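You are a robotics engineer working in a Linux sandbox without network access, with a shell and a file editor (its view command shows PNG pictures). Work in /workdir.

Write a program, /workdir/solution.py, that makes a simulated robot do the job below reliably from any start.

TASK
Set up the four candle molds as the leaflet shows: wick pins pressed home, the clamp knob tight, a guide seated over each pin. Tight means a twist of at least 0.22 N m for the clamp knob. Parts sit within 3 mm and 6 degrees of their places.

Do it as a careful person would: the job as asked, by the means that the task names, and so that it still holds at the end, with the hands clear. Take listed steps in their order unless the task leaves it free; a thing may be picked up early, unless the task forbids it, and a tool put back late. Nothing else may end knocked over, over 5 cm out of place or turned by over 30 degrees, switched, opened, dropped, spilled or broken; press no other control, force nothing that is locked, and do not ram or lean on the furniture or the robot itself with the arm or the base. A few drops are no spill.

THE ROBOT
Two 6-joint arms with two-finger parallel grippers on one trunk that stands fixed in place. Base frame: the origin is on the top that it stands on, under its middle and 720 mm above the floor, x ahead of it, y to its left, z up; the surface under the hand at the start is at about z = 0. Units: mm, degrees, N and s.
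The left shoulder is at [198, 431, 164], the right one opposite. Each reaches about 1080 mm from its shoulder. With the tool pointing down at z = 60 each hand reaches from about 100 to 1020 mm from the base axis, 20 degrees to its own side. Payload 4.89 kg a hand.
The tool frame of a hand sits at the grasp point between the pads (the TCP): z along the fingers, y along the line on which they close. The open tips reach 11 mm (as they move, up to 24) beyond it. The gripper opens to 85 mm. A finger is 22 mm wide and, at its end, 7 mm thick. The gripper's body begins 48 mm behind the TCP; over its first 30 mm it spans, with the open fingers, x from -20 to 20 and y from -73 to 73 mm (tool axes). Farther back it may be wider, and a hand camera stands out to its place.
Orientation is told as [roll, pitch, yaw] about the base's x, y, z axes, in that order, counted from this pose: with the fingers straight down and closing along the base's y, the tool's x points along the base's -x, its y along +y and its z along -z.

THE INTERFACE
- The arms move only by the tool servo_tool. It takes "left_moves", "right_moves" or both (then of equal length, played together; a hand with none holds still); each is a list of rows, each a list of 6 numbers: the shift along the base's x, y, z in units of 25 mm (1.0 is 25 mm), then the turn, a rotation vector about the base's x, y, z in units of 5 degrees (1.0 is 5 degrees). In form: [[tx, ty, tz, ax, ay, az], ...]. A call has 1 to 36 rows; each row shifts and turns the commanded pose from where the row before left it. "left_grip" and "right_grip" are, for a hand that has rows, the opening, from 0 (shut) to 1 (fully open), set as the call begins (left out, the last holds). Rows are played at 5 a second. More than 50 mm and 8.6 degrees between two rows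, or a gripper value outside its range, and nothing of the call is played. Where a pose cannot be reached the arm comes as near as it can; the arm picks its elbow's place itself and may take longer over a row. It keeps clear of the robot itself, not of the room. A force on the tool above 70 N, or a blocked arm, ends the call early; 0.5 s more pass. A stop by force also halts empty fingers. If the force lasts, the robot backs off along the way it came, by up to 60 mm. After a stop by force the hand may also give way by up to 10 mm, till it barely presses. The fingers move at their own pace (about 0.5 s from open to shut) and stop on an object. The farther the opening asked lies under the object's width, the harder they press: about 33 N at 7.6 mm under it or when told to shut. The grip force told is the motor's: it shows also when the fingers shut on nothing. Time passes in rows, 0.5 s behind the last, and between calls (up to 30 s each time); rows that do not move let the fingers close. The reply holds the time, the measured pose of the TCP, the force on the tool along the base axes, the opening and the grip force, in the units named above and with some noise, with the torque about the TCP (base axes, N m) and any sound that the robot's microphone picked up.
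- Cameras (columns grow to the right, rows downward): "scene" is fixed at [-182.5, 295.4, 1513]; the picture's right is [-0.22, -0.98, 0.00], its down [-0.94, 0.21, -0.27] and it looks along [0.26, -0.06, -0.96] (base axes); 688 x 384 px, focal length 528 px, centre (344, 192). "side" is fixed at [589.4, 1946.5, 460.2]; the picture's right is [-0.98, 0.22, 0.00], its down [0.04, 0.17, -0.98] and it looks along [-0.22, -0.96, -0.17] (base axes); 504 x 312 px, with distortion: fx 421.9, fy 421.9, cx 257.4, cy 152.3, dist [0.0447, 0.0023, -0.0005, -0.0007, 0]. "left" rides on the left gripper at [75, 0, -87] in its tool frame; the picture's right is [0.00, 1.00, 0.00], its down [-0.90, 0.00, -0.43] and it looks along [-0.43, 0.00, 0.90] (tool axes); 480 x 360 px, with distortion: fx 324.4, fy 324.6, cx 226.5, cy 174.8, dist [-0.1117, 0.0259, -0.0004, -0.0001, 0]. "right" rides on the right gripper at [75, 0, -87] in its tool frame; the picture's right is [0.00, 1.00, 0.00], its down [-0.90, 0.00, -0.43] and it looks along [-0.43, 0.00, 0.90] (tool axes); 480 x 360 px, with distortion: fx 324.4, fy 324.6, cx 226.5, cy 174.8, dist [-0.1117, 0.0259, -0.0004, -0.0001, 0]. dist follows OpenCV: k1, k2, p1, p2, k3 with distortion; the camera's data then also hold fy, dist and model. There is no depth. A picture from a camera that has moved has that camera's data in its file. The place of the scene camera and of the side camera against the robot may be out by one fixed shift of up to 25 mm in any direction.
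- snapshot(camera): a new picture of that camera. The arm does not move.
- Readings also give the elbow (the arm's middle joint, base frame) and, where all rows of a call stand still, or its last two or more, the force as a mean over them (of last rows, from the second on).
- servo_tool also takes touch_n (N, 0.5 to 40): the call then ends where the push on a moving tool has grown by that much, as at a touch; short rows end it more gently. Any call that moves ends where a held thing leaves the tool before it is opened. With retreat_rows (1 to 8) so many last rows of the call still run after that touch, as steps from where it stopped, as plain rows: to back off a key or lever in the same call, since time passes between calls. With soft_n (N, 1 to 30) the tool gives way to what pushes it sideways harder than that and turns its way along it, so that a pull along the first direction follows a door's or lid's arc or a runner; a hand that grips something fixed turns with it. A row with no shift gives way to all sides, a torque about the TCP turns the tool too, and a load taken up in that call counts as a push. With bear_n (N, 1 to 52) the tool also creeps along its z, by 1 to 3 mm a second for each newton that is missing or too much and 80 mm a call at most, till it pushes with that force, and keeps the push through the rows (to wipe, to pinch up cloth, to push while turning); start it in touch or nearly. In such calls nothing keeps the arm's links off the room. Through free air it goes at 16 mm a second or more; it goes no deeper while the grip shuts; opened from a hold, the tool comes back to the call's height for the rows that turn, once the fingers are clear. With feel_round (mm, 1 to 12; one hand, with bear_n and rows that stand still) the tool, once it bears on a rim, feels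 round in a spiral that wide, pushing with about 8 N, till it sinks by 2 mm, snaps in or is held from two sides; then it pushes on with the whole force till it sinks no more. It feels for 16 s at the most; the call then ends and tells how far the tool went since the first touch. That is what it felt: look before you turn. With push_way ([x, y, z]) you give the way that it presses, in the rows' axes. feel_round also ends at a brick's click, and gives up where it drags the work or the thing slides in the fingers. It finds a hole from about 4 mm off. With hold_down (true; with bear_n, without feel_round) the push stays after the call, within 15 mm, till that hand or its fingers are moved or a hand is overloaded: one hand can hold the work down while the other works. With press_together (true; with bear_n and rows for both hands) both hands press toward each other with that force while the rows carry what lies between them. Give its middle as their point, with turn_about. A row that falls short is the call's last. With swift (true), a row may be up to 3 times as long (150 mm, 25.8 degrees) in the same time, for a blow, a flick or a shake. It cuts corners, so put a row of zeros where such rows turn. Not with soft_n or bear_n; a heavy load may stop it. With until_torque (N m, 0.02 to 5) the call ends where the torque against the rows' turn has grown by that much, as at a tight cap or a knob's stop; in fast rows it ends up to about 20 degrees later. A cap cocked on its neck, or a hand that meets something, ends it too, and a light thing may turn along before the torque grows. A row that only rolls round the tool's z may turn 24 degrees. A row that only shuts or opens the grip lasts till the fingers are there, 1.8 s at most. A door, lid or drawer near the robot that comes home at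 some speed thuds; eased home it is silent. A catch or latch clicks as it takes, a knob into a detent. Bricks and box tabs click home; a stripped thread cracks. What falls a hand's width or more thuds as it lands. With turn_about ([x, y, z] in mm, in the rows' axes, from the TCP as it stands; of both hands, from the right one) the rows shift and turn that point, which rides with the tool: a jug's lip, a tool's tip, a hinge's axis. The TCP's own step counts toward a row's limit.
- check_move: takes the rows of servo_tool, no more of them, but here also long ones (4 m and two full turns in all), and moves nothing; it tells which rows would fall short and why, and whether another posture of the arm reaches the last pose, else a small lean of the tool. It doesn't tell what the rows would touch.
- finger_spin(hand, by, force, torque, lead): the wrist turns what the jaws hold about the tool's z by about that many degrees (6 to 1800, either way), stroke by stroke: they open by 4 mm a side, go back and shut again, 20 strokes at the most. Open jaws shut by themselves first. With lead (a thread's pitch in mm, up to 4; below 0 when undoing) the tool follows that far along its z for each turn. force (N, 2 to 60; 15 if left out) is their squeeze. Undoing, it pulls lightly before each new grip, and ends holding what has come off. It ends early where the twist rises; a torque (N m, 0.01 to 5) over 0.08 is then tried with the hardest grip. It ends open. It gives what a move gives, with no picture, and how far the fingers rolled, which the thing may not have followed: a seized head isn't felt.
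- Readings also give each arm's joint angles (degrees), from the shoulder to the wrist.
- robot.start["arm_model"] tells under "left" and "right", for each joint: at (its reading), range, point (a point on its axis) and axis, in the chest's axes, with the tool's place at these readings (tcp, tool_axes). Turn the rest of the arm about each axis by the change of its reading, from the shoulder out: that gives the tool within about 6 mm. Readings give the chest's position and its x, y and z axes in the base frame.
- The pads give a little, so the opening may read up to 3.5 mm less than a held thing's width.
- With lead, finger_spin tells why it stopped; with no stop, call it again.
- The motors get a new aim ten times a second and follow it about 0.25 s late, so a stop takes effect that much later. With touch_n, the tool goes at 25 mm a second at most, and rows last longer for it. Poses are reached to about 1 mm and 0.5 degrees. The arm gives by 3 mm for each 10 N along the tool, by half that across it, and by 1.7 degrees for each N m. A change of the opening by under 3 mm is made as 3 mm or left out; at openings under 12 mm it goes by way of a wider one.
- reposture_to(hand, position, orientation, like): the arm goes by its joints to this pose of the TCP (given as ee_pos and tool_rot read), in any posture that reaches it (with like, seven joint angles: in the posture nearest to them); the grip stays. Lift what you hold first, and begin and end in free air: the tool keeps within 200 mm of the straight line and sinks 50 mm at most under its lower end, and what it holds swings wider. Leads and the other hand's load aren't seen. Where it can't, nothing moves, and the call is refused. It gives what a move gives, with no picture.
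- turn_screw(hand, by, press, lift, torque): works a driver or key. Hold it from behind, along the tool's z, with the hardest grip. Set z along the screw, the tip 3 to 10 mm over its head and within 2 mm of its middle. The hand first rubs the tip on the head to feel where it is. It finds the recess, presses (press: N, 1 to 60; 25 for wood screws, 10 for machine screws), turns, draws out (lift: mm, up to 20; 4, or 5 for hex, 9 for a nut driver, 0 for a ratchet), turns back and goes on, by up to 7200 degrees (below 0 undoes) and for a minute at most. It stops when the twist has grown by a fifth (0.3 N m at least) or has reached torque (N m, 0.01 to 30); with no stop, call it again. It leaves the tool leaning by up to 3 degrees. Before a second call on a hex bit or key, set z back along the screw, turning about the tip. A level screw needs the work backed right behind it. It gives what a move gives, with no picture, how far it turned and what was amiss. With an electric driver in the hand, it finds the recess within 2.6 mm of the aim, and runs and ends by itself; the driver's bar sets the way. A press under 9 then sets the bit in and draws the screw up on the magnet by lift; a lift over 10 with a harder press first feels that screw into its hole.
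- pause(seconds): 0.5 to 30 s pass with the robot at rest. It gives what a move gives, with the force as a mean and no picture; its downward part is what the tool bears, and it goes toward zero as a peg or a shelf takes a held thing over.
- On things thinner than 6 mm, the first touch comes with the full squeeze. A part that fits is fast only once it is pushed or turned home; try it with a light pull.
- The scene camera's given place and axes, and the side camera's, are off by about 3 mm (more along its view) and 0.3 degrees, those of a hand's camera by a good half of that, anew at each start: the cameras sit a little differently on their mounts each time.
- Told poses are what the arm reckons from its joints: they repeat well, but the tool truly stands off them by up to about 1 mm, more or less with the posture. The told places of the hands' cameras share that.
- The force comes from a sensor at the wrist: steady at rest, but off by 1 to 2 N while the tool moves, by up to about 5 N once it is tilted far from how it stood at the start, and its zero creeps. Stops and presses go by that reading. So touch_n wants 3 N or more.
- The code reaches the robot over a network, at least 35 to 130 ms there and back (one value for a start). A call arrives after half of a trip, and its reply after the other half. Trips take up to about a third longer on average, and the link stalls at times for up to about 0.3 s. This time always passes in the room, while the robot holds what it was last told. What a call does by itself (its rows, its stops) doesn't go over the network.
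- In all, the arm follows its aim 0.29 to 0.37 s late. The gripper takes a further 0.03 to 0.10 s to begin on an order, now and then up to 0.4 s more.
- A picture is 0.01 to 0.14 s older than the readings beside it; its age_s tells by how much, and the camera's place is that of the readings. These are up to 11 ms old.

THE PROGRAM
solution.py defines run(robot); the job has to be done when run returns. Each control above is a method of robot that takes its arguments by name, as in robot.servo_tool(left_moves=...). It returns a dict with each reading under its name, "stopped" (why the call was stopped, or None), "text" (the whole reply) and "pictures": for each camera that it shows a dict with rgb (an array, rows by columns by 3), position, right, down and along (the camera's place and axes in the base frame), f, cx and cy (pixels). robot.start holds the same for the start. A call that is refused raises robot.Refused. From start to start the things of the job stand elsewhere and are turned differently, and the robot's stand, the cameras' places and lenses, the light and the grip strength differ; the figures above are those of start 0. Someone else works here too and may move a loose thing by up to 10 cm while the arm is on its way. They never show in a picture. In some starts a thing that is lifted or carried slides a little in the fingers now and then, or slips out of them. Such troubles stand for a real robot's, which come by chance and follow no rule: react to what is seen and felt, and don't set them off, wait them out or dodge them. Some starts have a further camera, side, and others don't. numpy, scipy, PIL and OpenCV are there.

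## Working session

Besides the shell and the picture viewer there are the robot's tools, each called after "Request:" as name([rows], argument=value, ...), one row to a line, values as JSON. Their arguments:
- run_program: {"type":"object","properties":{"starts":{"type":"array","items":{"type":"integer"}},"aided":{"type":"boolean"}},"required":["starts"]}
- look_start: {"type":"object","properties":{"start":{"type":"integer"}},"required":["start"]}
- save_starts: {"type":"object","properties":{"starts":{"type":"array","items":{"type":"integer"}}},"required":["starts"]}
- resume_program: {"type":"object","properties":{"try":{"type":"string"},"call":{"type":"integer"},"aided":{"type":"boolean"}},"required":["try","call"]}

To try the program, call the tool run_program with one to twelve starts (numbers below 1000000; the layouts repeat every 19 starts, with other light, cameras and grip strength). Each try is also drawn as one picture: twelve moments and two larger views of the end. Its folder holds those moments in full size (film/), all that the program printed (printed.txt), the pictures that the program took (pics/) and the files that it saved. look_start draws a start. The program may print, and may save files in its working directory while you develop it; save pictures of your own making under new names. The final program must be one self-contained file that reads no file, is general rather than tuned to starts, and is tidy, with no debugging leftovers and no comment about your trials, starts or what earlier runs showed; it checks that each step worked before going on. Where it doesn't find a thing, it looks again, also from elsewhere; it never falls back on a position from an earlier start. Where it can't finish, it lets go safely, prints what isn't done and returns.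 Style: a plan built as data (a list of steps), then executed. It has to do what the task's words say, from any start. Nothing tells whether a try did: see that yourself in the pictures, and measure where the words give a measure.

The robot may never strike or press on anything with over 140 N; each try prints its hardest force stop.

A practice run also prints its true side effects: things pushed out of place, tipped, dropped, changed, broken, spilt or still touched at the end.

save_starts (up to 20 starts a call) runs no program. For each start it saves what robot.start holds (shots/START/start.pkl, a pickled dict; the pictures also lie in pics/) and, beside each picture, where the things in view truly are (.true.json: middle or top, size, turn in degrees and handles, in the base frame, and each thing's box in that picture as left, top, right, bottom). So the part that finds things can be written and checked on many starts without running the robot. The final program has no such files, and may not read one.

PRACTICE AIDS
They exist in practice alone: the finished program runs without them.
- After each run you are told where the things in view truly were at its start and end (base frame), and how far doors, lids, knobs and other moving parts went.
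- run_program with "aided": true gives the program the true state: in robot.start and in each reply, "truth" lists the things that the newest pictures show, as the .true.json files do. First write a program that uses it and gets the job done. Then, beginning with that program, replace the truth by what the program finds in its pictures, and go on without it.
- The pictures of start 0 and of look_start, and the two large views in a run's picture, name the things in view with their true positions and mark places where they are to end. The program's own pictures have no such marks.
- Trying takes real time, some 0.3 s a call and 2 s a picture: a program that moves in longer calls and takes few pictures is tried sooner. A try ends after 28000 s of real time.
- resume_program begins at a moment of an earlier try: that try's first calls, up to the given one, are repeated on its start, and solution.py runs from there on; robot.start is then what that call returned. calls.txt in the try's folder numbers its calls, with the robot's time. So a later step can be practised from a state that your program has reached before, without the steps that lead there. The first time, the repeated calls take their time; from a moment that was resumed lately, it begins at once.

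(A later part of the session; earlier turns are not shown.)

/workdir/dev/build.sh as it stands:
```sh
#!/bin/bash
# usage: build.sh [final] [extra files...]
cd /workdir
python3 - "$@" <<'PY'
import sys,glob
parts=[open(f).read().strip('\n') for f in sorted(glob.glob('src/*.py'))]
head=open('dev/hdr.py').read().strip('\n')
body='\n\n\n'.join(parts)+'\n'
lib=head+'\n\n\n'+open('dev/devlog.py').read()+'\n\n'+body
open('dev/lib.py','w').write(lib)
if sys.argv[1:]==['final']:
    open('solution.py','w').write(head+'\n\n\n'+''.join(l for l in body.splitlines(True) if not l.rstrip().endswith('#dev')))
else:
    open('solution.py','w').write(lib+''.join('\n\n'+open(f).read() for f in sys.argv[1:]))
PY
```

```bash
cd /workdir; cat src/70_handling.py src/80_fitting.py src/90_plan.py; cat dev/off.py
```

```text
# ---------------------------------------------------------------------------
# Choosing how to take a part and where to put it; taking it and putting it down.
# ---------------------------------------------------------------------------

TOUCH = 6.0     # N


@dataclass
class Choice:
    arm: Arm
    thing: Thing
    hold: Hold
    grasp: np.ndarray       # the tool's pose in the part's frame

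    @property
    def pose(self):
        return self.thing.pose @ self.grasp

    @property
    def hover(self):
        """The pose to look from, with the tips well clear of the part."""
        return self.pose @ shift(z=-(self.thing.kind.height - self.hold.height + self.hold.depth + 28))

    def room(self, bench):
        """The room that the hand has to spare on its way in, and as it closes."""
        blocks = bench.blocks([self.thing])
        closed = Space(self.arm, blocks, None, self.hold.width, None).room(self.pose, near=True)
        if closed < 0:
            return closed
        return Space(self.arm, blocks, None, self.hold.opening, None).room(self.way_in, near=True)

    @property
    def way_in(self):
        return along(straight(self.hover, self.pose), 15, 5)


def twist_cost(arm, pose):
    """Grows as the wrist has to turn far, or near to its stops."""
    now, then = arm.kinematics.postures(np.array([arm.pose, pose]))[:, 5]
    return abs(then - now) / 30 + max(0.0, abs(then) - 140) / 3


def grasps(bench, arm, thing, holds):
    """The clear ways for this arm to take a part, the best first."""
    blocks = bench.blocks([thing])
    for hold in holds:
        for lean in hold.leans:
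            choices = [Choice(arm, thing, hold, hold.grasp(yaw, lean)) for yaw in hold.yaws]
            rooms = [(choice.room(bench), choice) for choice in choices]
            ranked = [(twist_cost(arm, choice.pose) - min(room, 12), choice) for room, choice in rooms if room >= 0]
            for _, choice in sorted(ranked, key=lambda entry: entry[0]):
                laden = Space(arm, blocks, None, hold.width, thing.kind.spheres(inverse(choice.grasp)))
                if (Space(arm, blocks, None, hold.opening, None).open_exits(choice.hover, 1)
                        and laden.open_exits(shift(z=20) @ choice.pose, 1)
                        and bench.yields(arm, choice.way_in, hold.opening)):
                    yield choice


def placings(bench, arm, thing, hold, grip, seat, facing=None):
    """The clear tool poses that put a part so held on a seat, those with the tool's yaw near facing first."""
    space = Space(arm, bench.blocks([thing]), None, hold.release, thing.kind.spheres(grip))
    period, ranked = thing.kind.upright.period, []
    for angle in range(0, 360, period or 15):
        if not period and facing is not None:
            angle += facing - yaw_of(seat @ inverse(grip) @ TOOL_DOWN)
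        pose = seat @ turn(z=angle) @ inverse(grip)
        if np.isfinite(arm.kinematics.postures(pose)).all():
            aside = 0 if facing is None else abs(wrap(yaw_of(pose @ TOOL_DOWN) - facing))
            ranked.append((twist_cost(arm, pose) + aside / 8, pose))
    for _, pose in sorted(ranked, key=lambda entry: entry[0]):
        poses = np.array([shift(z=rise) @ pose for rise in (2, 20, 40)])
        if (space.room(poses, near=True) >= 0 and space.open_exits(poses[-1], 1)
                and bench.yields(arm, poses, hold.release, space.load)):
            yield pose


def free_spots(bench, thing, near):
    """Upright poses on the table with room for a hand all round the part, the nearest first."""
    blocks = bench.blocks([thing]) + MAST
    radius = length(thing.kind.spheres(np.eye(4))[:, :2]).max()
    spots = [shift(x, y) for x in range(160, 530, 30) for y in range(-450, 460, 30)]
    return (spot for spot in sorted(spots, key=lambda spot: apart(spot, near))
            if min(apart(spot, shift(*arm.kinematics.shoulder)) for arm in bench.arms) > 290
            and apart(spot, near) > 80
            and gap_to_blocks(beads(place_of(spot), place_of(spot) + 100 * UP, radius, 5), blocks) > 32)


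def take(bench, choice):
    """Takes a part, looking at it from above and again before the fingers close."""
    arm, thing, hold = choice.arm, choice.thing, choice.hold
    seen = bench.rack if thing.carrier is bench.rack else thing
    log("take", thing.kind.name, arm.name, desc(choice.pose @ TOOL_DOWN), arm.reply["clock"])  #dev
    bench.go(arm, choice.hover, hold.opening, [choice.pose])
    sight(bench, seen, bench.look(arm), 8.0)
    if choice.room(bench) < -1.5:
        raise Trouble(f"there is no room to take the {thing.kind.name} this way")
    arm.settle(choice.hover)
    try:
        if arm.feel_to(choice.pose, TOUCH):
            raise Trouble(f"the fingers met something beside the {thing.kind.name}")
        arm.settle(choice.pose)
        sight(bench, seen, bench.look(arm), 2.5)
        arm.settle(choice.pose)
        arm.stay(3, hold.squeeze)
        log("  closed", arm.opening, arm.reply[arm.name + "_finger_force"], arm.force)  #dev
        if not hold.squeeze + 1.0 < arm.opening < hold.width + 2.5:
            raise Trouble(f"the fingers did not close on the {thing.kind.name}")
    except Trouble:
        seen.state = "lost"
        arm.stay(3, hold.opening)
        arm.follow([straight(arm.aim, choice.hover)])
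        raise
    arm.held, arm.hold, arm.grip = thing, hold, inverse(arm.pose) @ thing.pose
    arm.grip[1, 3] = inverse(choice.grasp)[1, 3]
    thing.put("held", thing.pose)
    arm.follow([straight(arm.aim, shift(z=45 if seen is bench.rack else 20) @ arm.aim)])


def check_grip(arm, view):
    """Corrects, from a picture, how the part sits in the fingers."""
    thing = arm.held
    if thing.kind is pin:
        return
    shape, pose = thing.kind.upright.shape, arm.pose @ arm.grip
    if thing.kind is seal:
        shape = shape.moved(inverse(arm.grip) @ np.diag([1, min(1, (arm.opening + 1.5) / 54), 1, 1]) @ arm.grip)
    pads = arm.pose @ shift(z=tip_depth(arm.opening) - arm.hold.depth)
    free = fit_shape(shape, pose, [view], (4, 1, 4, 0, 6, 2), (12, 8, 4, 2, 2), pads)  #dev
    fit = fit_shape(shape, pose, [view], (2, 0 if thing.kind is tube else 1, 0, 0, 0, 2 if thing.kind.upright.period else 0), (4, 2, 2), pads)
    log("  in hand", desc(inverse(pads) @ fit.pose @ inverse(pose) @ pads), round(fit.match, 2), "free", desc(inverse(pads) @ free.pose @ inverse(pose) @ pads), round(free.match, 2), arm.opening)  #dev
    if fit.good(0.5):
        arm.grip = inverse(arm.pose) @ fit.pose


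def let_go(arm, state, pose, carrier=None, site=None, back=50.0):
    """Opens the fingers and draws the hand back."""
    thing, arm.held = arm.held, None
    thing.put(state, pose, carrier, site)
    arm.stay(3, arm.hold.release)
    arm.follow([straight(arm.aim, arm.aim @ shift(z=-back))])


def spot_for(bench, arm, thing, hold, grip):
    """The tool's pose for putting a part so held down in the open; None if there is none."""
    spots = itertools.islice(free_spots(bench, thing, thing.pose), 12)
    return next((pose for spot in spots for pose in placings(bench, arm, thing, hold, grip, spot)), None)


def set_aside(bench, arm):
    """Stands the held part on a free spot of the table."""
    goal = spot_for(bench, arm, arm.held, arm.hold, arm.grip)
    if goal is None:
        raise Trouble(f"there is no room to put the {arm.held.kind.name} down")
    log("set aside", desc(goal @ arm.grip))  #dev
    bench.go(arm, shift(z=25) @ goal, then=[goal])
    arm.feel_to(shift(z=-5) @ goal, 4.0, 2.0)
    pose = arm.pose @ arm.grip
    let_go(arm, "loose", shift(*place_of(pose)[:2]) @ turn(z=yaw_of(pose)))


def direct_grasp(bench, things, seat, facing):
    """A way to take one of the parts such that it can go straight to the seat."""
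    for thing in things:
        for arm in nearest_arms(bench, thing) if thing.rest is thing.kind.upright else ():
            for choice in itertools.islice(grasps(bench, arm, thing, thing.rest.holds[:1]), 3):
                if next(placings(bench, arm, thing, choice.hold, inverse(choice.grasp), seat, facing), None) is not None:
                    return choice
    return None


def any_grasp(bench, things):
    """A way to take one of the parts such that it can be stood on a free spot."""
    for thing in things:
        for arm in nearest_arms(bench, thing):
            for choice in itertools.islice(grasps(bench, arm, thing, thing.rest.holds), 6):
                if spot_for(bench, arm, thing, choice.hold, inverse(choice.grasp)) is not None:
                    return choice
    return None


def easing_grasp(bench, things, seat, facing):
    """A way to take a part that has to be moved first: one that is in the way, or one of the parts themselves."""
    movable = [thing for thing in bench.standing() if thing.carrier is None and thing.rest.holds]
    awkward = any_grasp(bench, [thing for thing in things if thing in movable and not thing.moved])
    if awkward:
        return awkward
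    for other in sorted(movable, key=lambda other: min(apart(other.pose, pose) for pose in
                                                       [seat] + [thing.pose for thing in things if thing is not other]))[:6]:
        rest = [thing for thing in things if thing is not other]
        if direct_grasp(bench.without(other), rest, seat, facing) or any_grasp(bench.without(other), rest):
            choice = any_grasp(bench, [other])
            if choice:
                return choice
    return None


def fetch(bench, kind, seat, facing):
    """Gets a part of a kind into a hand that can put it on the seat; returns that arm and the tool's pose there."""
    for _ in range(5):
        for arm in bench.arms:
            if arm.held and arm.held.kind is kind and arm.hold is kind.upright.holds[0]:
                goal = next(placings(bench, arm, arm.held, arm.hold, arm.grip, seat, facing), None)
                if goal is not None:
                    return arm, goal
            if arm.held:
                arm.held.moved = True
                set_aside(bench, arm)
        things = sorted(bench.of(kind, "loose"), key=lambda thing: apart(thing.pose, seat))
        choice = direct_grasp(bench, things, seat, facing) or easing_grasp(bench, things, seat, facing)
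        if choice is None:
            break
        take(bench, choice)
    raise Trouble(f"no {kind.name} can be brought to its place")
# ---------------------------------------------------------------------------
# Fitting the parts. Heights are those of a part's underside over the table.
# ---------------------------------------------------------------------------

KNOB_TORQUE, THREAD_PITCH = 0.4, 1.25


@dataclass(frozen=True)
class Fitting:
    kind: Kind
    seat: float         # where it ends
    entry: float        # where it meets what it has to go into or over
    approach: float     # where it is brought in and looked at
    push: float         # N
    allowance: float    # how far above its seat it may come to a stop


SEAL_FITTING = Fitting(seal, 12, 18, 32, 8, 3.5)
PIN_FITTING = Fitting(pin, 16, 35, 55, 35, 2.0)
TUBE_FITTING = Fitting(tube, 26, 35, 150, 8, 3.5)
PLATE_FITTING = Fitting(plate, 91, 124, 150, 6, 3.0)
KNOB_FITTING = Fitting(knob, 120.5, 124, 150, 6, 1.8)
GUIDE_FITTING = Fitting(guide, 93.5, 132, 156, 6, 3.0)


def seat_of(bench, fitting, site):
    """A part's pose when it is home; a guide lies square to the line from the stud."""
    if site is None:
        return bench.base.pose @ shift(z=fitting.seat)
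    return bench.base.pose @ shift(*POCKETS[site], fitting.seat) @ turn(z=135 + 90 * site)


def lower(arm, goal, fitting):
    """Brings the held part down onto its seat, feeling for the way in where it catches."""
    def above():
        return arm.pose[2, 3] - goal[2, 3]

    over = shift(z=fitting.entry - fitting.seat + 4) @ goal
    arm.settle(shift(z=above()) @ goal)
    if not arm.feel_to(over, TOUCH):
        arm.settle(over)
    for attempt in range(4):
        touched = arm.feel_to(shift(z=-above() - 4 - 0.35 * fitting.push) @ arm.aim, fitting.push, 1.5)
        log("  lowered", round(above(), 1), touched, (place_of(arm.pose) - place_of(goal))[:2].round(1), arm.force, arm.opening)  #dev
        if above() < fitting.allowance:
            return
        if attempt == 1 and fitting.kind.upright.period:
            arm.play([turn_at(arm.aim, angle) for angle in (0, 1, 2, 1, 0, -1, -2, -1, 0, 0)], bear_n=5)
        else:
            arm.stay(10, bear_n=max(8, 1.4 * fitting.push), feel_round=4)
        log("  felt", round(above(), 1), (place_of(arm.pose) - place_of(goal))[:2].round(1), arm.force, arm.reply["stopped"])  #dev
        arm.aim = arm.pose
        arm.settle(shift(z=1 + 0.3 * max(0.0, arm.force[2])) @ arm.pose)
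    arm.follow([straight(arm.aim, shift(z=fitting.approach - fitting.seat - above()) @ arm.aim)])
    raise Trouble(f"the {fitting.kind.name} does not go home")


def turn_at(pose, angle):
    return pose @ turn(z=angle)


def inspect(bench, thing, view):
    """Checks in a picture that a fitted part sits at its place."""
    others = bench.without(thing)
    sight(others, bench.base, view.without(thing.rest.shape.mask(thing.pose, view)), 2.5, 0.5)
    shape = thing.rest.shape + others.shape_of(bench.base).hiding().moved(inverse(thing.relative))
    fit = fit_shape(shape, thing.pose, [view], (1, 1, 4, 0, 0, 4 if thing.rest.period else 0), (10, 6, 3, 2, 2))
    off = inverse(thing.pose) @ fit.pose
    log("  inspect", thing.kind.name, desc(off), round(fit.match, 2), round(fit.seen, 2))  #dev
    if not fit.good(0.4, 0.2) or length(place_of(off)) > 3 or abs(yaw_of(off)) > 5:
        log("  NOT SEATED")  #dev


def is_fitted(bench, fitting, site=None):
    return bench.fitted(fitting.kind, site) is not None


def fit_part(bench, fitting, site=None):
    """Fetches a part and puts it on its seat, with the camera on the outer side."""
    facing = None if site is None else yaw_of(bench.base.pose) + 225 + 90 * site
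    arm, goal = fetch(bench, fitting.kind, seat_of(bench, fitting, site), facing)
    thing = arm.held
    bench.go(arm, shift(z=fitting.approach - fitting.seat) @ goal, then=[goal])
    view = bench.look(arm)
    check_grip(arm, view)
    sight(bench, bench.base, view, 4.0, 0.5)
    seat = aligned(seat_of(bench, fitting, site), arm.pose @ arm.grip, fitting.kind.upright.period)
    lower(arm, seat @ inverse(arm.grip), fitting)
    if fitting.kind is knob:
        return screw_down(bench, arm, seat)
    let_go(arm, "fitted", seat, bench.base, site, 80 if fitting.kind is pin else 65)
    if fitting.kind is not pin:
        inspect(bench, thing, bench.look(arm))


def screw_down(bench, arm, seat):
    thing, arm.held = arm.held, None
    thing.put("fitted", shift(z=-7) @ seat, bench.base)
    start, tight = arm.pose[2, 3], 0
    for _ in range(7):
        arm.note(bench.robot.finger_spin(hand=arm.name, by=1080, force=20, torque=KNOB_TORQUE, lead=THREAD_PITCH))
        arm.aim = arm.pose
        log("  spun", arm.reply["fingers rolled"], arm.reply["strokes"], round(start - arm.pose[2, 3], 1), arm.reply["stopped"], arm.reply["clock"])  #dev
        tight += "torque" in (arm.reply["stopped"] or "")
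        if tight == 2:
            break
    arm.follow([straight(arm.aim, shift(z=65) @ arm.aim)])
    view = bench.look(arm)
    fits = [fit_shape(KNOB, thing.pose @ turn(z=yaw), [view], (0.5, 0.5, 5, 0, 0, 10)) for yaw in (0, 20, 40)]
    fit = max(fits, key=lambda fit: fit.match)
    log("  knob", desc(inverse(bench.base.pose) @ fit.pose), fit.match)  #dev
    thing.put("fitted", fit.pose, bench.base)
# ---------------------------------------------------------------------------
# The plan. The first step that is not done is always the one worked on, so
# whatever is lost or undone on the way is taken up again.
# ---------------------------------------------------------------------------

@dataclass(frozen=True)
class Step:
    title: str
    is_done: callable
    action: callable
    arguments: tuple = ()
    tries: int = 5


def fitting_steps(title, fitting):
    return [Step(f"{title} {site + 1}", is_fitted, fit_part, (fitting, site)) for site in range(len(POCKETS))]


PLAN = [
    Step("find the parts", all_found, search, tries=3),
    Step("check the right camera", lambda bench, index: bench.arms[index].calibrated, calibrate, (1,)),
    Step("check the left camera", lambda bench, index: bench.arms[index].calibrated, calibrate, (0,)),
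    *fitting_steps("seat seal", SEAL_FITTING),
    *fitting_steps("press home wick pin", PIN_FITTING),
    *fitting_steps("stand tube", TUBE_FITTING),
    Step("lay on the clamp plate", is_fitted, fit_part, (PLATE_FITTING,)),
    Step("put on the clamp knob", is_fitted, fit_part, (KNOB_FITTING,)),
    *fitting_steps("seat guide", GUIDE_FITTING),
]


def open_steps(bench):
    return [step for step in PLAN if not step.is_done(bench, *step.arguments)]


def clear_hands(bench):
    """Puts down whatever is still held, and takes both hands away."""
    for arm in bench.arms:
        try:
            if arm.held:
                set_aside(bench, arm)
            bench.park(arm)
        except (Trouble, bench.robot.Refused) as trouble:
            print(f"The {arm.name} hand is not clear: {trouble}")


def run(robot):
    bench, failures = Bench(robot), collections.Counter()
    start_log(bench)  #dev
    while (steps := open_steps(bench)) and failures[steps[0]] < steps[0].tries:
        step = steps[0]
        log("==", step.title, clock(bench))  #dev
        try:
            step.action(bench, *step.arguments)
        except (Trouble, robot.Refused) as trouble:
            failures[step] += 1
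            print(f"{step.title}: {trouble}")
    clear_hands(bench)
    print("Not done: " + "; ".join(step.title for step in steps) if steps else "The four molds are set up.")
# kinematic stand-in: runs the plan on known layouts without pictures
import sys; sys.path.insert(0,'/workdir/dev')
import lib, pickle, time, numpy as np
from lib import *
KN={k.name:k for k in KINDS}
def restore(b,st):
    for t,(name,state,c,rel,site) in zip(b.things,st['things']):
        t.state,t.relative,t.site=state,rel,site; t.carrier=None if c is None else b.things[c]
    b.leaflet=st['leaflet']
class Rb:
    offline=True
    class Refused(Exception): pass
    def __init__(s,n): s.start=pickle.load(open(f'/workdir/shots/{n%19}/start.pkl','rb')); s.rows=0
WID={h.squeeze:h.width for k in KINDS for r in k.rests for h in r.holds}
def play(a,poses,opening=None,**o):
    poses=list(poses); a.robot.rows+=len(poses)+3
    if not poses: return None
    a.pose=a.aim=poses[-1]; a.reply['clock']=a.robot.rows/5
    if opening is not None: a.opening=opening+2 if opening in WID and len(poses)==3 and np.allclose(poses[0],poses[-1]) and opening<a.opening else opening
    return None
def setup(n,st):
    b=Bench(Rb(n)); restore(b,st)
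    for a in b.arms: a.calibrated=True
    return b
def stub():
    lib.Arm.play=play; lib.Bench.look=lambda b,a:None
    for f in ('sight','check_grip','inspect','aim_at_support','review'): setattr(lib,f,lambda *a,**k:None)
    def sd(b,arm,seat):
        t,arm.held=arm.held,None; t.put('fitted',shift(z=-7)@seat,b.base); arm.opening=51; arm.follow([straight(arm.aim,shift(z=65)@arm.aim)]); b.tight=True
    lib.screw_down=sd
def execute(b,verbose=False):
    ev=[]
    lib.log=lambda *a,**k:(ev.append(a),verbose and print(*a))
    for s in PLAN:
        if s.action is lib.fit_part:
            try: s.action(b,*s.arguments)
            except Trouble as e: return 'FAIL %s: %s'%(s.title,e),ev
    return 'ok',ev
LEAF={0:(560,200),2:(560,125),4:(500,200),5:(540,200),6:(540,150),7:(540,100),8:(520,60),9:(540,200)}
def layouts():
    L=pickle.load(open('/workdir/dev/layouts.pkl','rb'))
    for n,st in L.items():
        if st['leaflet'] is None: st['leaflet']=shift(*LEAF[n])@turn(y=36)
        st['things']=[t if t[1]!='lost' else (t[0],'loose',None,shift(587,-60),None) for t in st['things']]
    return L
if __name__=='__main__':
    stub(); L=layouts()
    for n in [int(a) for a in sys.argv[1:]] or L:
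        b=setup(n,L[n]); t0=time.time(); r,ev=execute(b,len(sys.argv)==2)
        print(n,r,'takes',' '.join(e[1].split()[1][:2]+e[2][0].upper() if e[0]=='take' else '>' for e in ev if e[0] in('take','set aside')),'rows %ds cpu %.0fs'%(b.robot.rows/5,time.time()-t0),flush=True)
```

```bash
cd /workdir; dev/build.sh; python3 -c "import solution; print('ok')"; cat dev/hdr.py; nproc
```

```text
ok
import collections
import copy
import itertools
from dataclasses import dataclass, field

import cv2
import numpy as np
from scipy.spatial import ConvexHull
from scipy.spatial.transform import Rotation

2
```

Request:
run_program(starts=[0])

```text
start 0: the program ran to its end; ended at 1340 s after 491 calls; force stops 0; side effects: none; picture: runs/022_start0/film.png
truly, at the start (base frame, mm): mold base middle [285.0, 202.0, 62.0], turned -94.0 degrees; rubber seal middle [171.0, 609.0, 12.0], turned 1.0 degrees; mold tube middle [414.0, 521.0, 38.0], turned -76.0 degrees; pin guide middle [131.0, -51.0, 10.0], turned -67.0 degrees; rubber seal middle [89.0, 270.0, 12.0], turned -82.0 degrees; mold tube middle [445.0, 294.0, 38.0], turned 20.0 degrees; pin guide middle [121.0, 187.0, 10.0], turned 112.0 degrees; rubber seal middle [198.0, 406.0, 12.0], turned -24.0 degrees; mold tube middle [319.0, 424.0, 38.0], turned 88.0 degrees; pin guide middle [477.0, -160.0, 10.0], turned 85.0 degrees; rubber seal middle [306.0, 672.0, 12.0], turned -4.0 degrees; mold tube middle [164.0, 510.0, 38.0], turned 118.0 degrees; pin guide middle [455.0, 146.0, 10.0], turned 56.0 degrees; clamp plate middle [101.0, -197.0, 12.0], turned 9.0 degrees; wick pin middle [285.0, 8.0, 63.0], turned -90.0 degrees; wick pin middle [285.0, -32.0, 63.0], turned -90.0 degrees
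truly, at the end (base frame, mm): mold base middle [285.0, 202.0, 62.0], turned -94.0 degrees; rubber seal middle [329.0, 241.0, 23.0], turned 160.0 degrees; mold tube middle [323.0, 157.0, 63.0], turned -66.0 degrees; pin guide middle [324.0, 157.0, 103.0], turned 41.0 degrees; rubber seal middle [245.0, 246.0, 23.0], turned 149.0 degrees; mold tube middle [240.0, 163.0, 63.0], turned 89.0 degrees; pin guide middle [245.0, 247.0, 103.0], turned 41.0 degrees; rubber seal middle [324.0, 158.0, 23.0], turned 77.0 degrees; mold tube middle [245.0, 246.0, 63.0], turned 40.0 degrees; pin guide middle [329.0, 241.0, 103.0], turned -49.0 degrees; rubber seal middle [240.0, 163.0, 23.0], turned 7.0 degrees; mold tube middle [329.0, 241.0, 63.0], turned -79.0 degrees; pin guide middle [240.0, 163.0, 103.0], turned 131.0 degrees; clamp plate middle [284.0, 202.0, 101.0], turned 86.0 degrees; wick pin middle [245.0, 246.0, 74.0], turned -27.0 degrees; wick pin middle [240.0, 163.0, 74.0], turned -118.0 degrees
 as much as was asked; the commanded pose now lies on the row's line, as far along as  55.9
  lowered 0.4 True [-0.2  0.5] [-0.8 -0.7  1.5] 55.9
  sight mold base (-0.1 0.1 0.0 | 0.0 0.0 -0.0) 0.73 0.74
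  inspect pin guide (-0.0 0.9 1.1 | 0.0 0.0 0.4) 0.91 1.0
== seat guide 2 1179 real 1602 cpu 41
take pin guide left (454.5 143.7 25.7 | 0.0 0.0 -35.0) 1142.2
  sight pin guide (0.8 1.0 0.0 | 0.0 0.0 0.3) 0.97 1.0
  sight pin guide (0.1 -0.3 0.0 | 0.0 0.0 0.1) 0.92 1.0
  closed 55.9 29.2 [-0.11  0.64  0.55]
  in hand (1.1 -0.3 0.0 | -0.0 0.0 0.1) 0.85 free (-0.0 -0.3 1.5 | 0.0 2.7 0.1) 0.86 55.9
  sight mold base (-0.3 -0.9 0.0 | 0.0 0.0 -0.1) 0.76 0.61
   stop left stopped in row 31 (left hand): the force on the tool changed by as much as was asked; the commanded pose now lies on the row's line, as far along as t 55.9
  lowered 0.8 True [-0.1 -0.4] [0.1 0.7 1. ] 55.9
  sight mold base (-0.0 0.5 0.0 | 0.0 0.0 0.0) 0.72 0.75
  inspect pin guide (-0.2 -0.5 0.2 | 0.0 0.0 -0.2) 0.94 1.0
== seat guide 3 1228 real 1644 cpu 42
take pin guide right (128.8 -51.5 25.7 | 0.0 0.0 22.4) 1188.7
  sight pin guide (-0.5 -1.2 0.0 | 0.0 0.0 0.1) 0.97 1.0
  sight pin guide (0.2 -0.1 0.0 | 0.0 0.0 -0.0) 0.86 1.0
  closed 55.9 30.0 [ 0.21 -1.89  1.06]
  in hand (-0.7 0.2 0.0 | -0.0 0.0 0.1) 0.9 free (-0.9 0.2 0.3 | 0.0 0.6 0.1) 0.89 55.9
  sight mold base (0.8 0.2 0.0 | 0.0 0.0 0.1) 0.71 0.62
   stop right stopped in row 32 (right hand): the force on the tool changed by as much as was asked; the commanded pose now lies on the row's line, as far along as  55.9
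  lowered 0.3 True [ 0.2 -0.2] [-0.3 -0.2  1.9] 55.9
  sight mold base (-0.1 0.1 0.0 | 0.0 0.0 -0.1) 0.65 0.74
  inspect pin guide (-0.1 0.6 1.3 | 0.0 0.0 0.0) 0.84 1.0
== seat guide 4 1278 real 1690 cpu 43
take pin guide right (474.9 -161.1 25.7 | 0.0 0.0 -5.0) 1278.1
  sight pin guide (0.2 -0.6 0.0 | 0.0 0.0 -0.1) 0.94 1.0
  sight pin guide (0.2 -0.3 0.0 | 0.0 0.0 -0.2) 0.91 1.0
  closed 55.9 29.7 [ 0.47 -0.76  1.37]
  in hand (-0.8 -0.5 0.0 | -0.0 0.0 -0.5) 0.86 free (-0.9 -0.5 0.2 | -0.0 0.6 -0.5) 0.85 55.9
  sight mold base (-0.1 0.2 0.0 | 0.0 0.0 0.0) 0.82 0.58
   stop right stopped in row 32 (right hand): the force on the tool changed by as much as was asked; the commanded pose now lies on the row's line, as far along as  55.9
  lowered 0.1 True [0.3 0.3] [ 0.6 -0.8  2. ] 55.9
  sight mold base (-0.1 0.0 0.0 | 0.0 0.0 0.1) 0.74 0.72
  inspect pin guide (-0.7 0.6 0.6 | 0.0 0.0 0.0) 0.88 1.0
The four molds are set up.
```

```bash
cd /workdir/runs/022_start0; ls | head -20; ls | wc -l; cut -c1-170 log.txt | grep -v '^  \[v' | grep -v '   stop' | head -220
```

```text
calls.txt
film
film.png
pics
printed.txt
solution.py
6cut: log.txt: No such file or directory
```

View /workdir/runs/022_start0/film.png

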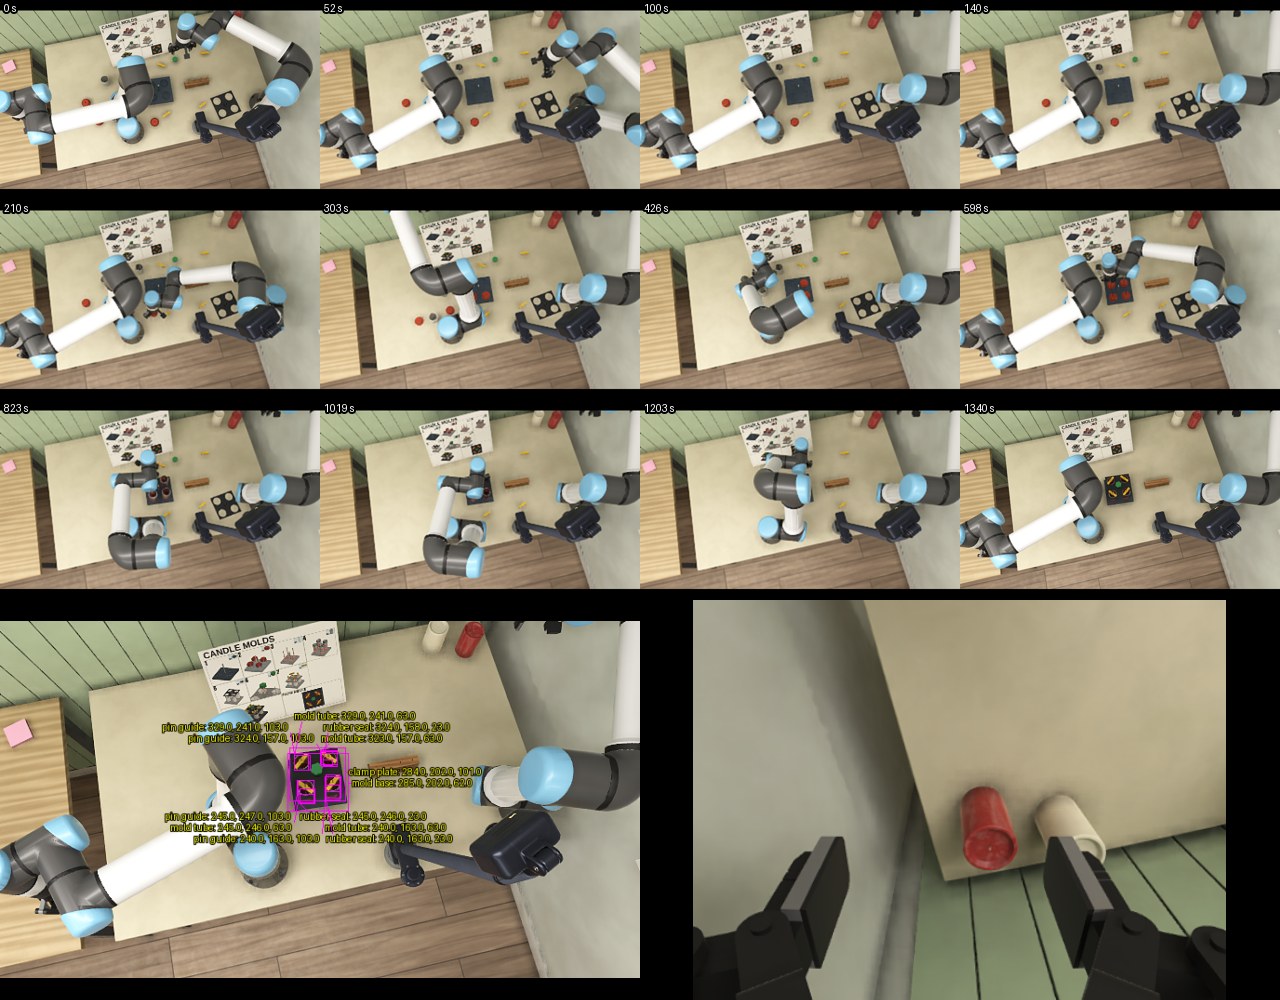

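```bash
cd /workdir/runs/022_start0; ls pics | wc -l; ls pics | head -5; cut -c1-150 printed.txt | grep -v '   stop' | head -175
```

```text
200
000_left.json
000_left.png
000_right.json
000_right.png
000_scene.json
== find the parts 0 real 0 cpu 0
  looked left 1 lost: ['pin rack', 'clamp plate', 'rubber seal', 'pin guide', 'pin guide', 'pin guide', 'wick pin', 'wick pin', 'wick pin', 'wick pin'
  looked left 2 lost: ['pin rack', 'clamp plate', 'rubber seal', 'pin guide', 'pin guide', 'pin guide', 'wick pin', 'wick pin', 'wick pin', 'wick pin'
  looked left 3 lost: ['pin rack', 'pin guide', 'wick pin', 'wick pin', 'wick pin', 'wick pin'] True
  looked right 4 lost: ['pin rack', 'wick pin', 'wick pin', 'wick pin', 'wick pin'] True
  looked right 5 lost: ['pin rack', 'wick pin', 'wick pin', 'wick pin', 'wick pin'] True
  looked right 6 lost: ['pin rack', 'wick pin', 'wick pin', 'wick pin', 'wick pin'] False
  looked right 7 lost: [] False
== check the right camera 54 real 59 cpu 15
  mount right 5 (-0.7 0.7 0.3 | -0.2 0.0 0.0) (284.5 200.7 0.0 | 0.0 0.0 86.0) 0.98
== check the left camera 92 real 91 cpu 15
  mount left 5 (2.1 0.4 0.0 | -0.3 -0.0 -0.0) (284.8 200.6 0.0 | 0.0 0.0 85.9) 0.98
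== seat seal 1 131 real 126 cpu 16
take rubber seal right (89.4 268.8 28.3 | 0.0 0.0 90.0) 100.3
  sight rubber seal (0.1 0.7 0.0 | 0.0 0.0 0.0) 1.0 1.0
  sight rubber seal (0.1 0.2 0.0 | 0.0 0.0 0.0) 0.99 1.0
  closed 51.7 8.6 [ 0.07 -0.09  2.27]
seat seal 1: the rubber seal has left the right hand
== find the parts 169 real 165 cpu 17
  looked left 1 lost: [] False
== seat seal 1 188 real 184 cpu 20
take rubber seal right (150.8 263.3 28.3 | 0.0 0.0 36.2) 178.5
  sight rubber seal (-0.4 0.3 0.0 | 0.0 0.0 -0.0) 0.95 1.0
  sight rubber seal (0.2 0.3 0.0 | 0.0 0.0 -0.0) 1.0 1.0
  closed 50.5 5.6 [0.6  0.46 1.53]
  in hand (-0.0 -0.5 -0.0 | 0.0 0.0 0.0) 0.87 free (-0.1 -0.5 -0.7 | -0.0 4.7 -0.1) 0.91 50.5
  sight mold base (-0.2 0.4 0.0 | 0.0 0.0 0.1) 0.71 0.39
  lowered -0.9 True [-0.4  0.4] [ 0.8  0.2 -0.2] 50.5
  sight mold base (0.1 -0.0 0.0 | 0.0 0.0 0.0) 0.98 0.62
  inspect rubber seal (0.6 -0.7 0.4 | 0.0 0.0 0.0) 1.0 1.0
== seat seal 2 241 real 243 cpu 20
take rubber seal left (306.9 671.7 28.3 | 0.0 0.0 30.0) 198.9
  sight rubber seal (-0.6 0.4 0.0 | 0.0 0.0 0.0) 0.98 1.0
  sight rubber seal (-0.2 0.0 0.0 | 0.0 0.0 0.0) 1.0 1.0
  closed 51.3 7.7 [-0.25 -0.03  1.47]
  in hand (0.0 -0.0 -0.0 | -0.0 0.0 -0.0) 1.0 free (-0.7 -0.0 1.0 | -0.0 0.3 -0.2) 1.0 51.3
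  sight mold base (1.2 -0.1 0.0 | 0.0 0.0 -0.2) 0.84 0.41
  lowered 0.0 True [-0.1 -0.1] [ 0.3  0.  -0.2] 51.3
  sight mold base (-0.7 0.0 0.0 | 0.0 0.0 0.1) 0.99 0.63
  inspect rubber seal (-0.6 0.4 0.6 | 0.0 0.0 0.0) 1.0 1.0
== seat seal 3 292 real 305 cpu 22
take rubber seal right (203.1 399.6 27.2 | 0.0 30.0 -45.0) 252.9
  sight rubber seal (-0.3 -0.2 0.0 | 0.0 0.0 0.0) 1.0 1.0
  sight rubber seal (0.1 -0.1 0.0 | 0.0 0.0 0.0) 1.0 1.0
  closed 49.0 5.4 [ 0.8  -0.82  0.91]
set aside (400.0 390.0 0.0 | 0.0 0.0 -15.0)
take rubber seal left (400.1 389.9 28.3 | 0.0 0.0 0.1) 334.9
  sight rubber seal (-0.5 0.2 0.0 | 0.0 0.0 0.0) 0.97 1.0
  sight rubber seal (-0.1 0.1 0.0 | 0.0 0.0 0.0) 0.98 1.0
  closed 51.7 8.7 [-0.17  0.35  0.87]
  in hand (-0.3 1.2 0.0 | -0.0 0.0 -0.0) 1.0 free (-1.1 1.2 1.4 | 0.0 -1.1 -0.4) 1.0 51.7
  sight mold base (0.3 -0.1 0.0 | 0.0 0.0 0.0) 0.79 0.4
  lowered 0.2 True [-0.1 -0. ] [0.3 0.6 0.6] 51.7
  sight mold base (-0.1 0.3 0.0 | 0.0 0.0 -0.0) 0.79 0.61
  inspect rubber seal (-0.3 -0.6 0.1 | 0.0 0.0 -0.0) 1.0 1.0
== seat seal 4 393 real 426 cpu 30
take rubber seal left (173.3 611.5 28.8 | -0.0 15.0 60.0) 393.4
  sight rubber seal (-0.4 0.4 0.0 | 0.0 0.0 0.0) 0.99 1.0
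  sight rubber seal (-0.2 0.1 0.0 | 0.0 0.0 0.0) 0.97 1.0
  closed 50.2 10.1 [-0.23  0.47  0.83]
set aside (400.0 390.0 0.0 | 0.0 0.0 -75.0)
take rubber seal left (400.6 390.4 28.3 | 0.0 0.0 -15.3) 424.5
  sight rubber seal (0.4 -0.2 0.0 | 0.0 0.0 -0.0) 0.96 1.0
  sight rubber seal (0.0 0.1 0.0 | 0.0 0.0 -0.0) 0.97 1.0
  closed 50.9 6.7 [-0.31  0.27  0.83]
  in hand (-1.6 0.2 0.0 | -0.0 0.0 -0.0) 0.99 free (-1.7 0.1 -0.2 | -0.0 3.0 -0.1) 0.97 50.9
  sight mold base (-0.9 0.9 0.0 | 0.0 0.0 -0.1) 0.76 0.36
  lowered -0.9 True [0.2 0.4] [ 0.8  0.7 -1. ] 50.5
  sight mold base (0.6 -0.5 0.0 | 0.0 0.0 -0.1) 0.8 0.62
  inspect rubber seal (-0.0 -0.4 0.6 | 0.0 0.0 0.0) 1.0 1.0
== press home wick pin 1 456 real 503 cpu 31
take wick pin left (282.5 7.1 74.0 | 0.0 0.0 -120.5) 456.2
  sight pin rack (-0.4 -0.8 0.0 | 0.0 0.0 0.0) 0.99 0.77
  sight pin rack (0.1 -0.2 0.0 | 0.0 0.0 -0.1) 0.98 0.47
  closed 3.0 27.7 [-0.09  0.6   0.24]
  sight mold base (-0.5 -0.9 0.0 | 0.0 0.0 0.2) 0.96 0.61
  lowered -2.2 True [ 1.6 -1.1] [2.4 0.8 1.3] 3.0
== press home wick pin 2 492 real 558 cpu 31
take wick pin right (283.2 -33.2 74.0 | 0.0 0.0 59.4) 359.7
  sight pin rack (0.2 0.3 0.0 | 0.0 0.0 0.1) 0.99 0.86
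  sight pin rack (-0.0 -0.5 0.0 | 0.0 0.0 0.1) 0.99 0.62
  closed 3.0 27.7 [0.52 0.1  0.78]
  sight mold base (0.9 0.4 0.0 | 0.0 0.0 0.1) 0.88 0.62
  lowered -2.0 False [0.6 1.8] [-0.4 -2.5 28.2] 3.0
== press home wick pin 3 538 real 625 cpu 32
take wick pin right (283.1 -72.9 74.0 | 0.0 0.0 59.6) 538.4
  sight pin rack (0.1 0.7 0.0 | 0.0 0.0 -0.0) 0.98 0.81
  sight pin rack (0.2 -0.5 0.0 | 0.0 0.0 -0.0) 0.96 0.56
  closed 3.0 28.2 [-0.28  0.48  0.21]
  sight mold base (0.3 -1.1 0.0 | 0.0 0.0 -0.6) 0.68 0.62
  lowered -1.6 True [0.7 0.9] [0.5 0.  2.9] 3.0
== press home wick pin 4 573 real 677 cpu 32
take wick pin right (282.6 -112.7 74.0 | 0.0 0.0 104.6) 572.6
  sight pin rack (0.7 0.8 0.0 | 0.0 0.0 -0.2) 0.98 0.73
  sight pin rack (0.1 -0.3 0.0 | 0.0 0.0 -0.0) 0.88 0.48
  closed 3.0 27.6 [-0.1  -0.05  1.68]
  sight mold base (-0.6 1.1 0.0 | 0.0 0.0 0.8) 0.7 0.61
  lowered -2.7 False [0.5 1.3] [-0.8 -4.  28.8] 3.0
== stand tube 1 615 real 744 cpu 33
take mold tube left (318.5 422.6 70.6 | 0.0 0.0 0.0) 519.6
  sight mold tube (-0.2 0.5 0.0 | 0.0 0.0 0.0) 0.82 1.0
  sight mold tube (0.0 0.2 0.0 | 0.0 0.0 0.0) 0.88 1.0
  closed 54.0 32.7 [-0.38  0.6   0.44]
  in hand (0.6 0.0 0.0 | 0.0 0.0 -0.0) 0.39 free (0.2 -0.8 -0.5 | 0.0 -2.6 -0.1) 0.72 54.0
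  sight mold base (-0.3 -0.1 0.0 | 0.0 0.0 -0.2) 1.0 0.59
  lowered 0.2 True [0.5 0.2] [-0.3  0.7  1.1] 54.0
  sight mold base (-0.1 -0.1 0.0 | 0.0 0.0 0.0) 0.98 0.75
  inspect mold tube (-0.9 -1.0 0.6 | 0.0 0.0 -0.0) 0.84 1.0
== stand tube 2 664 real 798 cpu 34
take mold tube left (445.3 292.2 70.6 | 0.0 0.0 -30.0) 663.7
  sight mold tube (-0.1 0.8 0.0 | 0.0 0.0 0.0) 0.84 1.0
  sight mold tube (-0.1 -0.1 0.0 | 0.0 0.0 0.0) 0.87 1.0
  closed 53.2 33.0 [-0.38  0.26  0.42]
  in hand (0.8 -0.0 0.0 | -0.0 0.0 -0.0) 0.44 free (0.7 0.9 0.3 | -0.0 -3.1 0.0) 0.86 53.2
  sight mold base (0.5 0.2 0.0 | 0.0 0.0 -0.0) 0.83 0.58
  lowered -0.1 True [1.  0.2] [0.2 0.5 0.9] 52.8
  sight mold base (0.1 0.0 0.0 | 0.0 0.0 0.0) 0.9 0.71
  inspect mold tube (-0.1 -0.1 0.3 | 0.0 0.0 0.0) 0.84 1.0
== stand tube 3 709 real 850 cpu 35
take mold tube left (414.3 520.2 70.6 | 0.0 0.0 105.0) 709.0
  sight mold tube (-0.3 0.8 0.0 | 0.0 0.0 0.0) 0.79 1.0
  sight mold tube (-0.0 -0.2 0.0 | 0.0 0.0 0.0) 0.85 1.0
  closed 54.0 32.3 [-0.4   0.29  0.87]
  in hand (-0.3 0.0 -0.0 | 0.0 0.0 0.0) 0.49 free (0.3 0.8 -0.8 | -0.0 -0.1 0.2) 0.81 54.0
  sight mold base (0.1 -0.3 0.0 | 0.0 0.0 0.0) 0.7 0.55
  lowered -0.1 True [-0.2  0.1] [-0.3  0.9  1.2] 54.0
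  sight mold base (0.1 0.8 0.0 | 0.0 0.0 0.2) 0.74 0.75
  inspect mold tube (-0.5 -0.3 0.8 | 0.0 0.0 0.0) 0.88 1.0
== stand tube 4 745 real 893 cpu 35
take mold tube left (167.7 511.9 66.8 | 0.0 45.0 45.0) 744.8
  sight mold tube (-1.0 0.9 0.0 | 0.0 0.0 0.0) 0.97 1.0
  sight mold tube (0.0 0.1 0.0 | 0.0 0.0 0.0) 0.81 1.0
  closed 52.4 31.3 [-1.1   0.82  0.2 ]
set aside (370.0 450.0 0.0 | 0.0 0.0 -45.0)
take mold tube left (369.8 449.8 70.6 | 0.0 0.0 14.9) 783.2
  sight mold tube (0.2 0.0 0.0 | 0.0 0.0 0.0) 0.86 1.0
  sight mold tube (-0.1 -0.2 0.0 | 0.0 0.0 0.0) 0.85 1.0
  closed 54.0 32.6 [-0.07  0.4   1.52]
  in hand (-1.6 0.0 0.0 | -0.0 0.0 0.0) 0.68 free (-2.7 -0.0 1.0 | 0.0 -4.4 -0.3) 0.59 54.0
  sight mold base (-0.4 0.2 0.0 | 0.0 0.0 -0.2) 0.77 0.5
  lowered 0.3 True [-0.   0.2] [0.  0.4 2. ] 54.0
  sight mold base (-0.1 0.0 0.0 | 0.0 0.0 0.0) 0.88 0.69
  inspect mold tube (-0.2 -0.1 0.7 | 0.0 0.0 -0.0) 0.85 1.0
== lay on the clamp plate 823 real 987 cpu 37
take clamp plate right (105.1 -189.9 37.5 | 0.0 30.0 53.4) 645.1
  sight clamp plate (1.1 -0.4 0.0 | 0.0 0.0 0.1) 0.99 0.79
  sight clamp plate (0.0 0.1 0.0 | 0.0 0.0 0.0) 0.95 0.6
  closed 25.8 32.9 [ 0.21 -0.69  0.25]
set aside (340.0 -270.0 0.0 | -0.0 0.0 -0.0)
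take clamp plate right (339.3 -269.8 31.6 | 0.0 0.0 22.5) 855.5
  sight clamp plate (0.0 -0.3 0.0 | 0.0 0.0 0.1) 0.99 0.8
  sight clamp plate (-0.1 0.6 0.0 | 0.0 0.0 0.0) 0.99 0.69
  closed 23.9 32.9 [-0.24 -1.42  0.9 ]
  in hand (-0.4 0.3 -0.0 | -0.0 0.0 -0.1) 0.84 free (-0.4 0.3 -0.2 | -0.0 0.2 -0.1) 0.87 23.9
  sight mold base (1.1 -0.5 0.0 | 0.0 0.0 -0.3) 0.8 0.27
  lowered -1.2 True [-0.1 -0.5] [ 0.1 -1.7  1.3] 23.9
  sight mold base (-0.4 0.5 0.0 | 0.0 0.0 0.5) 1.0 0.23
  inspect clamp plate (-0.6 -0.1 -0.3 | 0.0 0.0 -0.3) 0.77 0.79
== put on the clamp knob 909 real 1101 cpu 39
take clamp knob left (471.3 46.6 33.2 | 0.0 0.0 -60.5) 881.2
  sight clamp knob (1.0 0.2 0.0 | 0.0 0.0 -0.9) 0.86 1.0
  sight clamp knob (-0.0 0.4 0.0 | 0.0 0.0 -0.0) 0.88 1.0
  closed 34.6 32.5 [-0.18  0.43  0.8 ]
  in hand (0.3 -0.7 0.0 | -0.0 0.0 -0.2) 0.8 free (0.5 -0.7 -0.4 | 0.0 0.3 0.0) 0.82 34.6
  sight mold base (-0.7 -0.2 0.0 | 0.0 0.0 -0.2) 0.79 0.71
  lowered 0.3 True [0.5 0.5] [-0.1  0.9  0.5] 34.6
  spun 1040.0 7 2.9 None 1018.9
  spun 900.0 6 4.9 None 1082.4
  spun 252.0 4 6.1 the twist at the wrist rose to the torque asked for 1118.4
  spun 7.0 2 6.2 the twist at the wrist rose to the torque asked for 1131.0
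  knob (0.8 -0.1 113.1 | 0.0 0.0 -48.3) 0.8591549295774648
== seat guide 1 1133 real 1566 cpu 40
take pin guide right (120.6 186.2 25.7 | 0.0 0.0 22.6) 917.4
  sight pin guide (0.1 -0.4 0.0 | 0.0 0.0 -0.2) 0.99 1.0
  sight pin guide (0.1 -0.0 0.0 | 0.0 0.0 -0.1) 0.88 1.0
```

```bash
cd /workdir/runs/022_start0; cut -c1-220 calls.txt | sed -n 52,90p; ls pics | grep png | sed -n 18,30p; tail -c 2500 printed.txt | head -5 | cut -c1-200
```

```text
52 154.4 s servo_tool
53 155.5 s servo_tool
54 158.1 s servo_tool
55 159.4 s servo_tool
56 159.5 s snapshot
57 161.3 s servo_tool
58 162.8 s servo_tool
59 168.7 s servo_tool
60 176.8 s servo_tool
61 178.5 s servo_tool
62 186.5 s servo_tool
63 187.7 s servo_tool
64 187.8 s snapshot
65 198.9 s servo_tool
66 206.8 s servo_tool
67 209.6 s servo_tool
68 209.7 s snapshot
69 210.9 s servo_tool
70 213.5 s servo_tool
71 214.7 s servo_tool
72 215.8 s servo_tool
73 217.0 s servo_tool
74 217.1 s snapshot
75 218.3 s servo_tool
76 219.8 s servo_tool
77 221.4 s servo_tool
78 229.5 s servo_tool
79 230.8 s servo_tool
80 232.0 s servo_tool
81 232.1 s snapshot
82 233.5 s servo_tool
83 234.7 s servo_tool
84 237.7 s servo_tool
85 239.2 s servo_tool
86 241.0 s servo_tool
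87 241.1 s snapshot
88 251.0 s servo_tool
89 252.9 s servo_tool
90 258.1 s servo_tool
052_left.png
054_left.png
058_left.png
060_left.png
067_right.png
074_right.png
084_left.png
090_right.png
096_right.png
104_right.png
111_right.png
118_left.png
124_left.png
 as much as was asked; the commanded pose now lies on the row's line, as far along as  55.9
  lowered 0.4 True [-0.2  0.5] [-0.8 -0.7  1.5] 55.9
  sight mold base (-0.1 0.1 0.0 | 0.0 0.0 -0.0) 0.73 0.74
  inspect pin guide (-0.0 0.9 1.1 | 0.0 0.0 0.4) 0.91 1.0
== seat guide 2 1179 real 1602 cpu 41
```

```bash
cd /workdir/runs/022_start0; ls pics | grep png | tr '\n' ' '; cat pics/067_right.json | head -c 600; grep -n "left the right" -B3 -A2 printed.txt | cut -c1-300; cat /workdir/dev/mont.py
```

```text
000_left.png 000_right.png 000_scene.png 000_side.png 003_left.png 006_left.png 010_left.png 013_right.png 015_right.png 020_right.png 025_right.png 029_right.png 032_right.png 035_right.png 040_right.png 043_right.png 049_left.png 052_left.png 054_left.png 058_left.png 060_left.png 067_right.png 074_right.png 084_left.png 090_right.png 096_right.png 104_right.png 111_right.png 118_left.png 124_left.png 130_left.png 138_left.png 147_right.png 152_right.png 167_left.png 170_left.png 176_left.png 182_left.png 184_left.png 187_left.png 199_left.png 202_left.png 208_left.png 214_left.png 216_left.png 219_left.png 224_left.png 234_right.png 238_right.png 245_right.png 253_right.png 256_right.png 260_right.png 271_right.png 274_right.png 281_right.png 291_left.png 298_left.png 304_left.png 311_left.png 314_left.png 322_left.png 330_left.png 339_left.png 343_left.png 345_left.png 350_left.png 357_left.png 362_left.png 368_left.png 378_left.png 380_left.png 386_left.png 395_left.png 398_right.png 401_right.png 412_right.png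 415_right.png 424_right.png 434_right.png 441_left.png 444_left.png 449_left.png 460_left.png 466_right.png 468_right.png 472_right.png 479_right.png 484_left.png 488_left.png 492_left.png 499_left.png 502_right.png 507_right.png 514_right.png 521_right.png 523_right.png 526_right.png 534_right.png 541_right.png {"position": [89.4, 193.3, 158.9], "right": [-1.0, 0.002, 0.004], "down": [0.0035, 0.9019, 0.432], "along": [-0.0028, 0.432, -0.9019], "f": 324.4, "cx": 226.5, "cy": 174.8, "fy": 324.6, "dist": [-0.1117, 0.0259, -0.0004, -0.0001, 0], "model": "radial", "age_s": 0.028}16-  sight rubber seal (0.1 0.2 0.0 | 0.0 0.0 0.0) 0.99 1.0
17-  closed 51.7 8.6 [ 0.07 -0.09  2.27]
18-   stop right stopped in row 26 (right hand): the held thing left the tool; the commanded pose is now the measured one 48.3
19:seat seal 1: the rubber seal has left the right hand
20-== find the parts 169 real 165 cpu 17
21-  looked left 1 lost: [] False
import sys,cv2,numpy as np
# usage: mont.py out cols scale flip files...
out,cols,sc,flip=sys.argv[1],int(sys.argv[2]),float(sys.argv[3]),int(sys.argv[4])
ims=[]
for f in sys.argv[5:]:
    im=cv2.imread(f)
    if im is None: continue
    if flip: im=im[::-1,::-1]
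    im=cv2.resize(im,None,fx=sc,fy=sc,interpolation=cv2.INTER_CUBIC if sc>1 else cv2.INTER_AREA)
    if ims and im.shape!=ims[0].shape: im=cv2.resize(im,ims[0].shape[1::-1])
    cv2.putText(im,f.split('/')[-1][:-4],(4,14),0,0.5,(255,0,255),1)
    ims.append(im)
while len(ims)%cols: ims.append(ims[0]*0)
cv2.imwrite(out,np.vstack([np.hstack(ims[i:i+cols]) for i in range(0,len(ims),cols)]))
```

```bash
cd /workdir/runs/022_start0; python3 ../../dev/mont.py /tmp/a.png 3 0.9 1 pics/067_right.png pics/074_right.png pics/084_left.png pics/111_right.png pics/202_left.png pics/208_left.png; head -c 1500 calls.txt | head -5; grep -c . calls.txt
```

```text
1 5.2 s servo_tool
2 5.3 s snapshot
3 11.7 s servo_tool
4 11.8 s snapshot
5 18.9 s servo_tool
491
```

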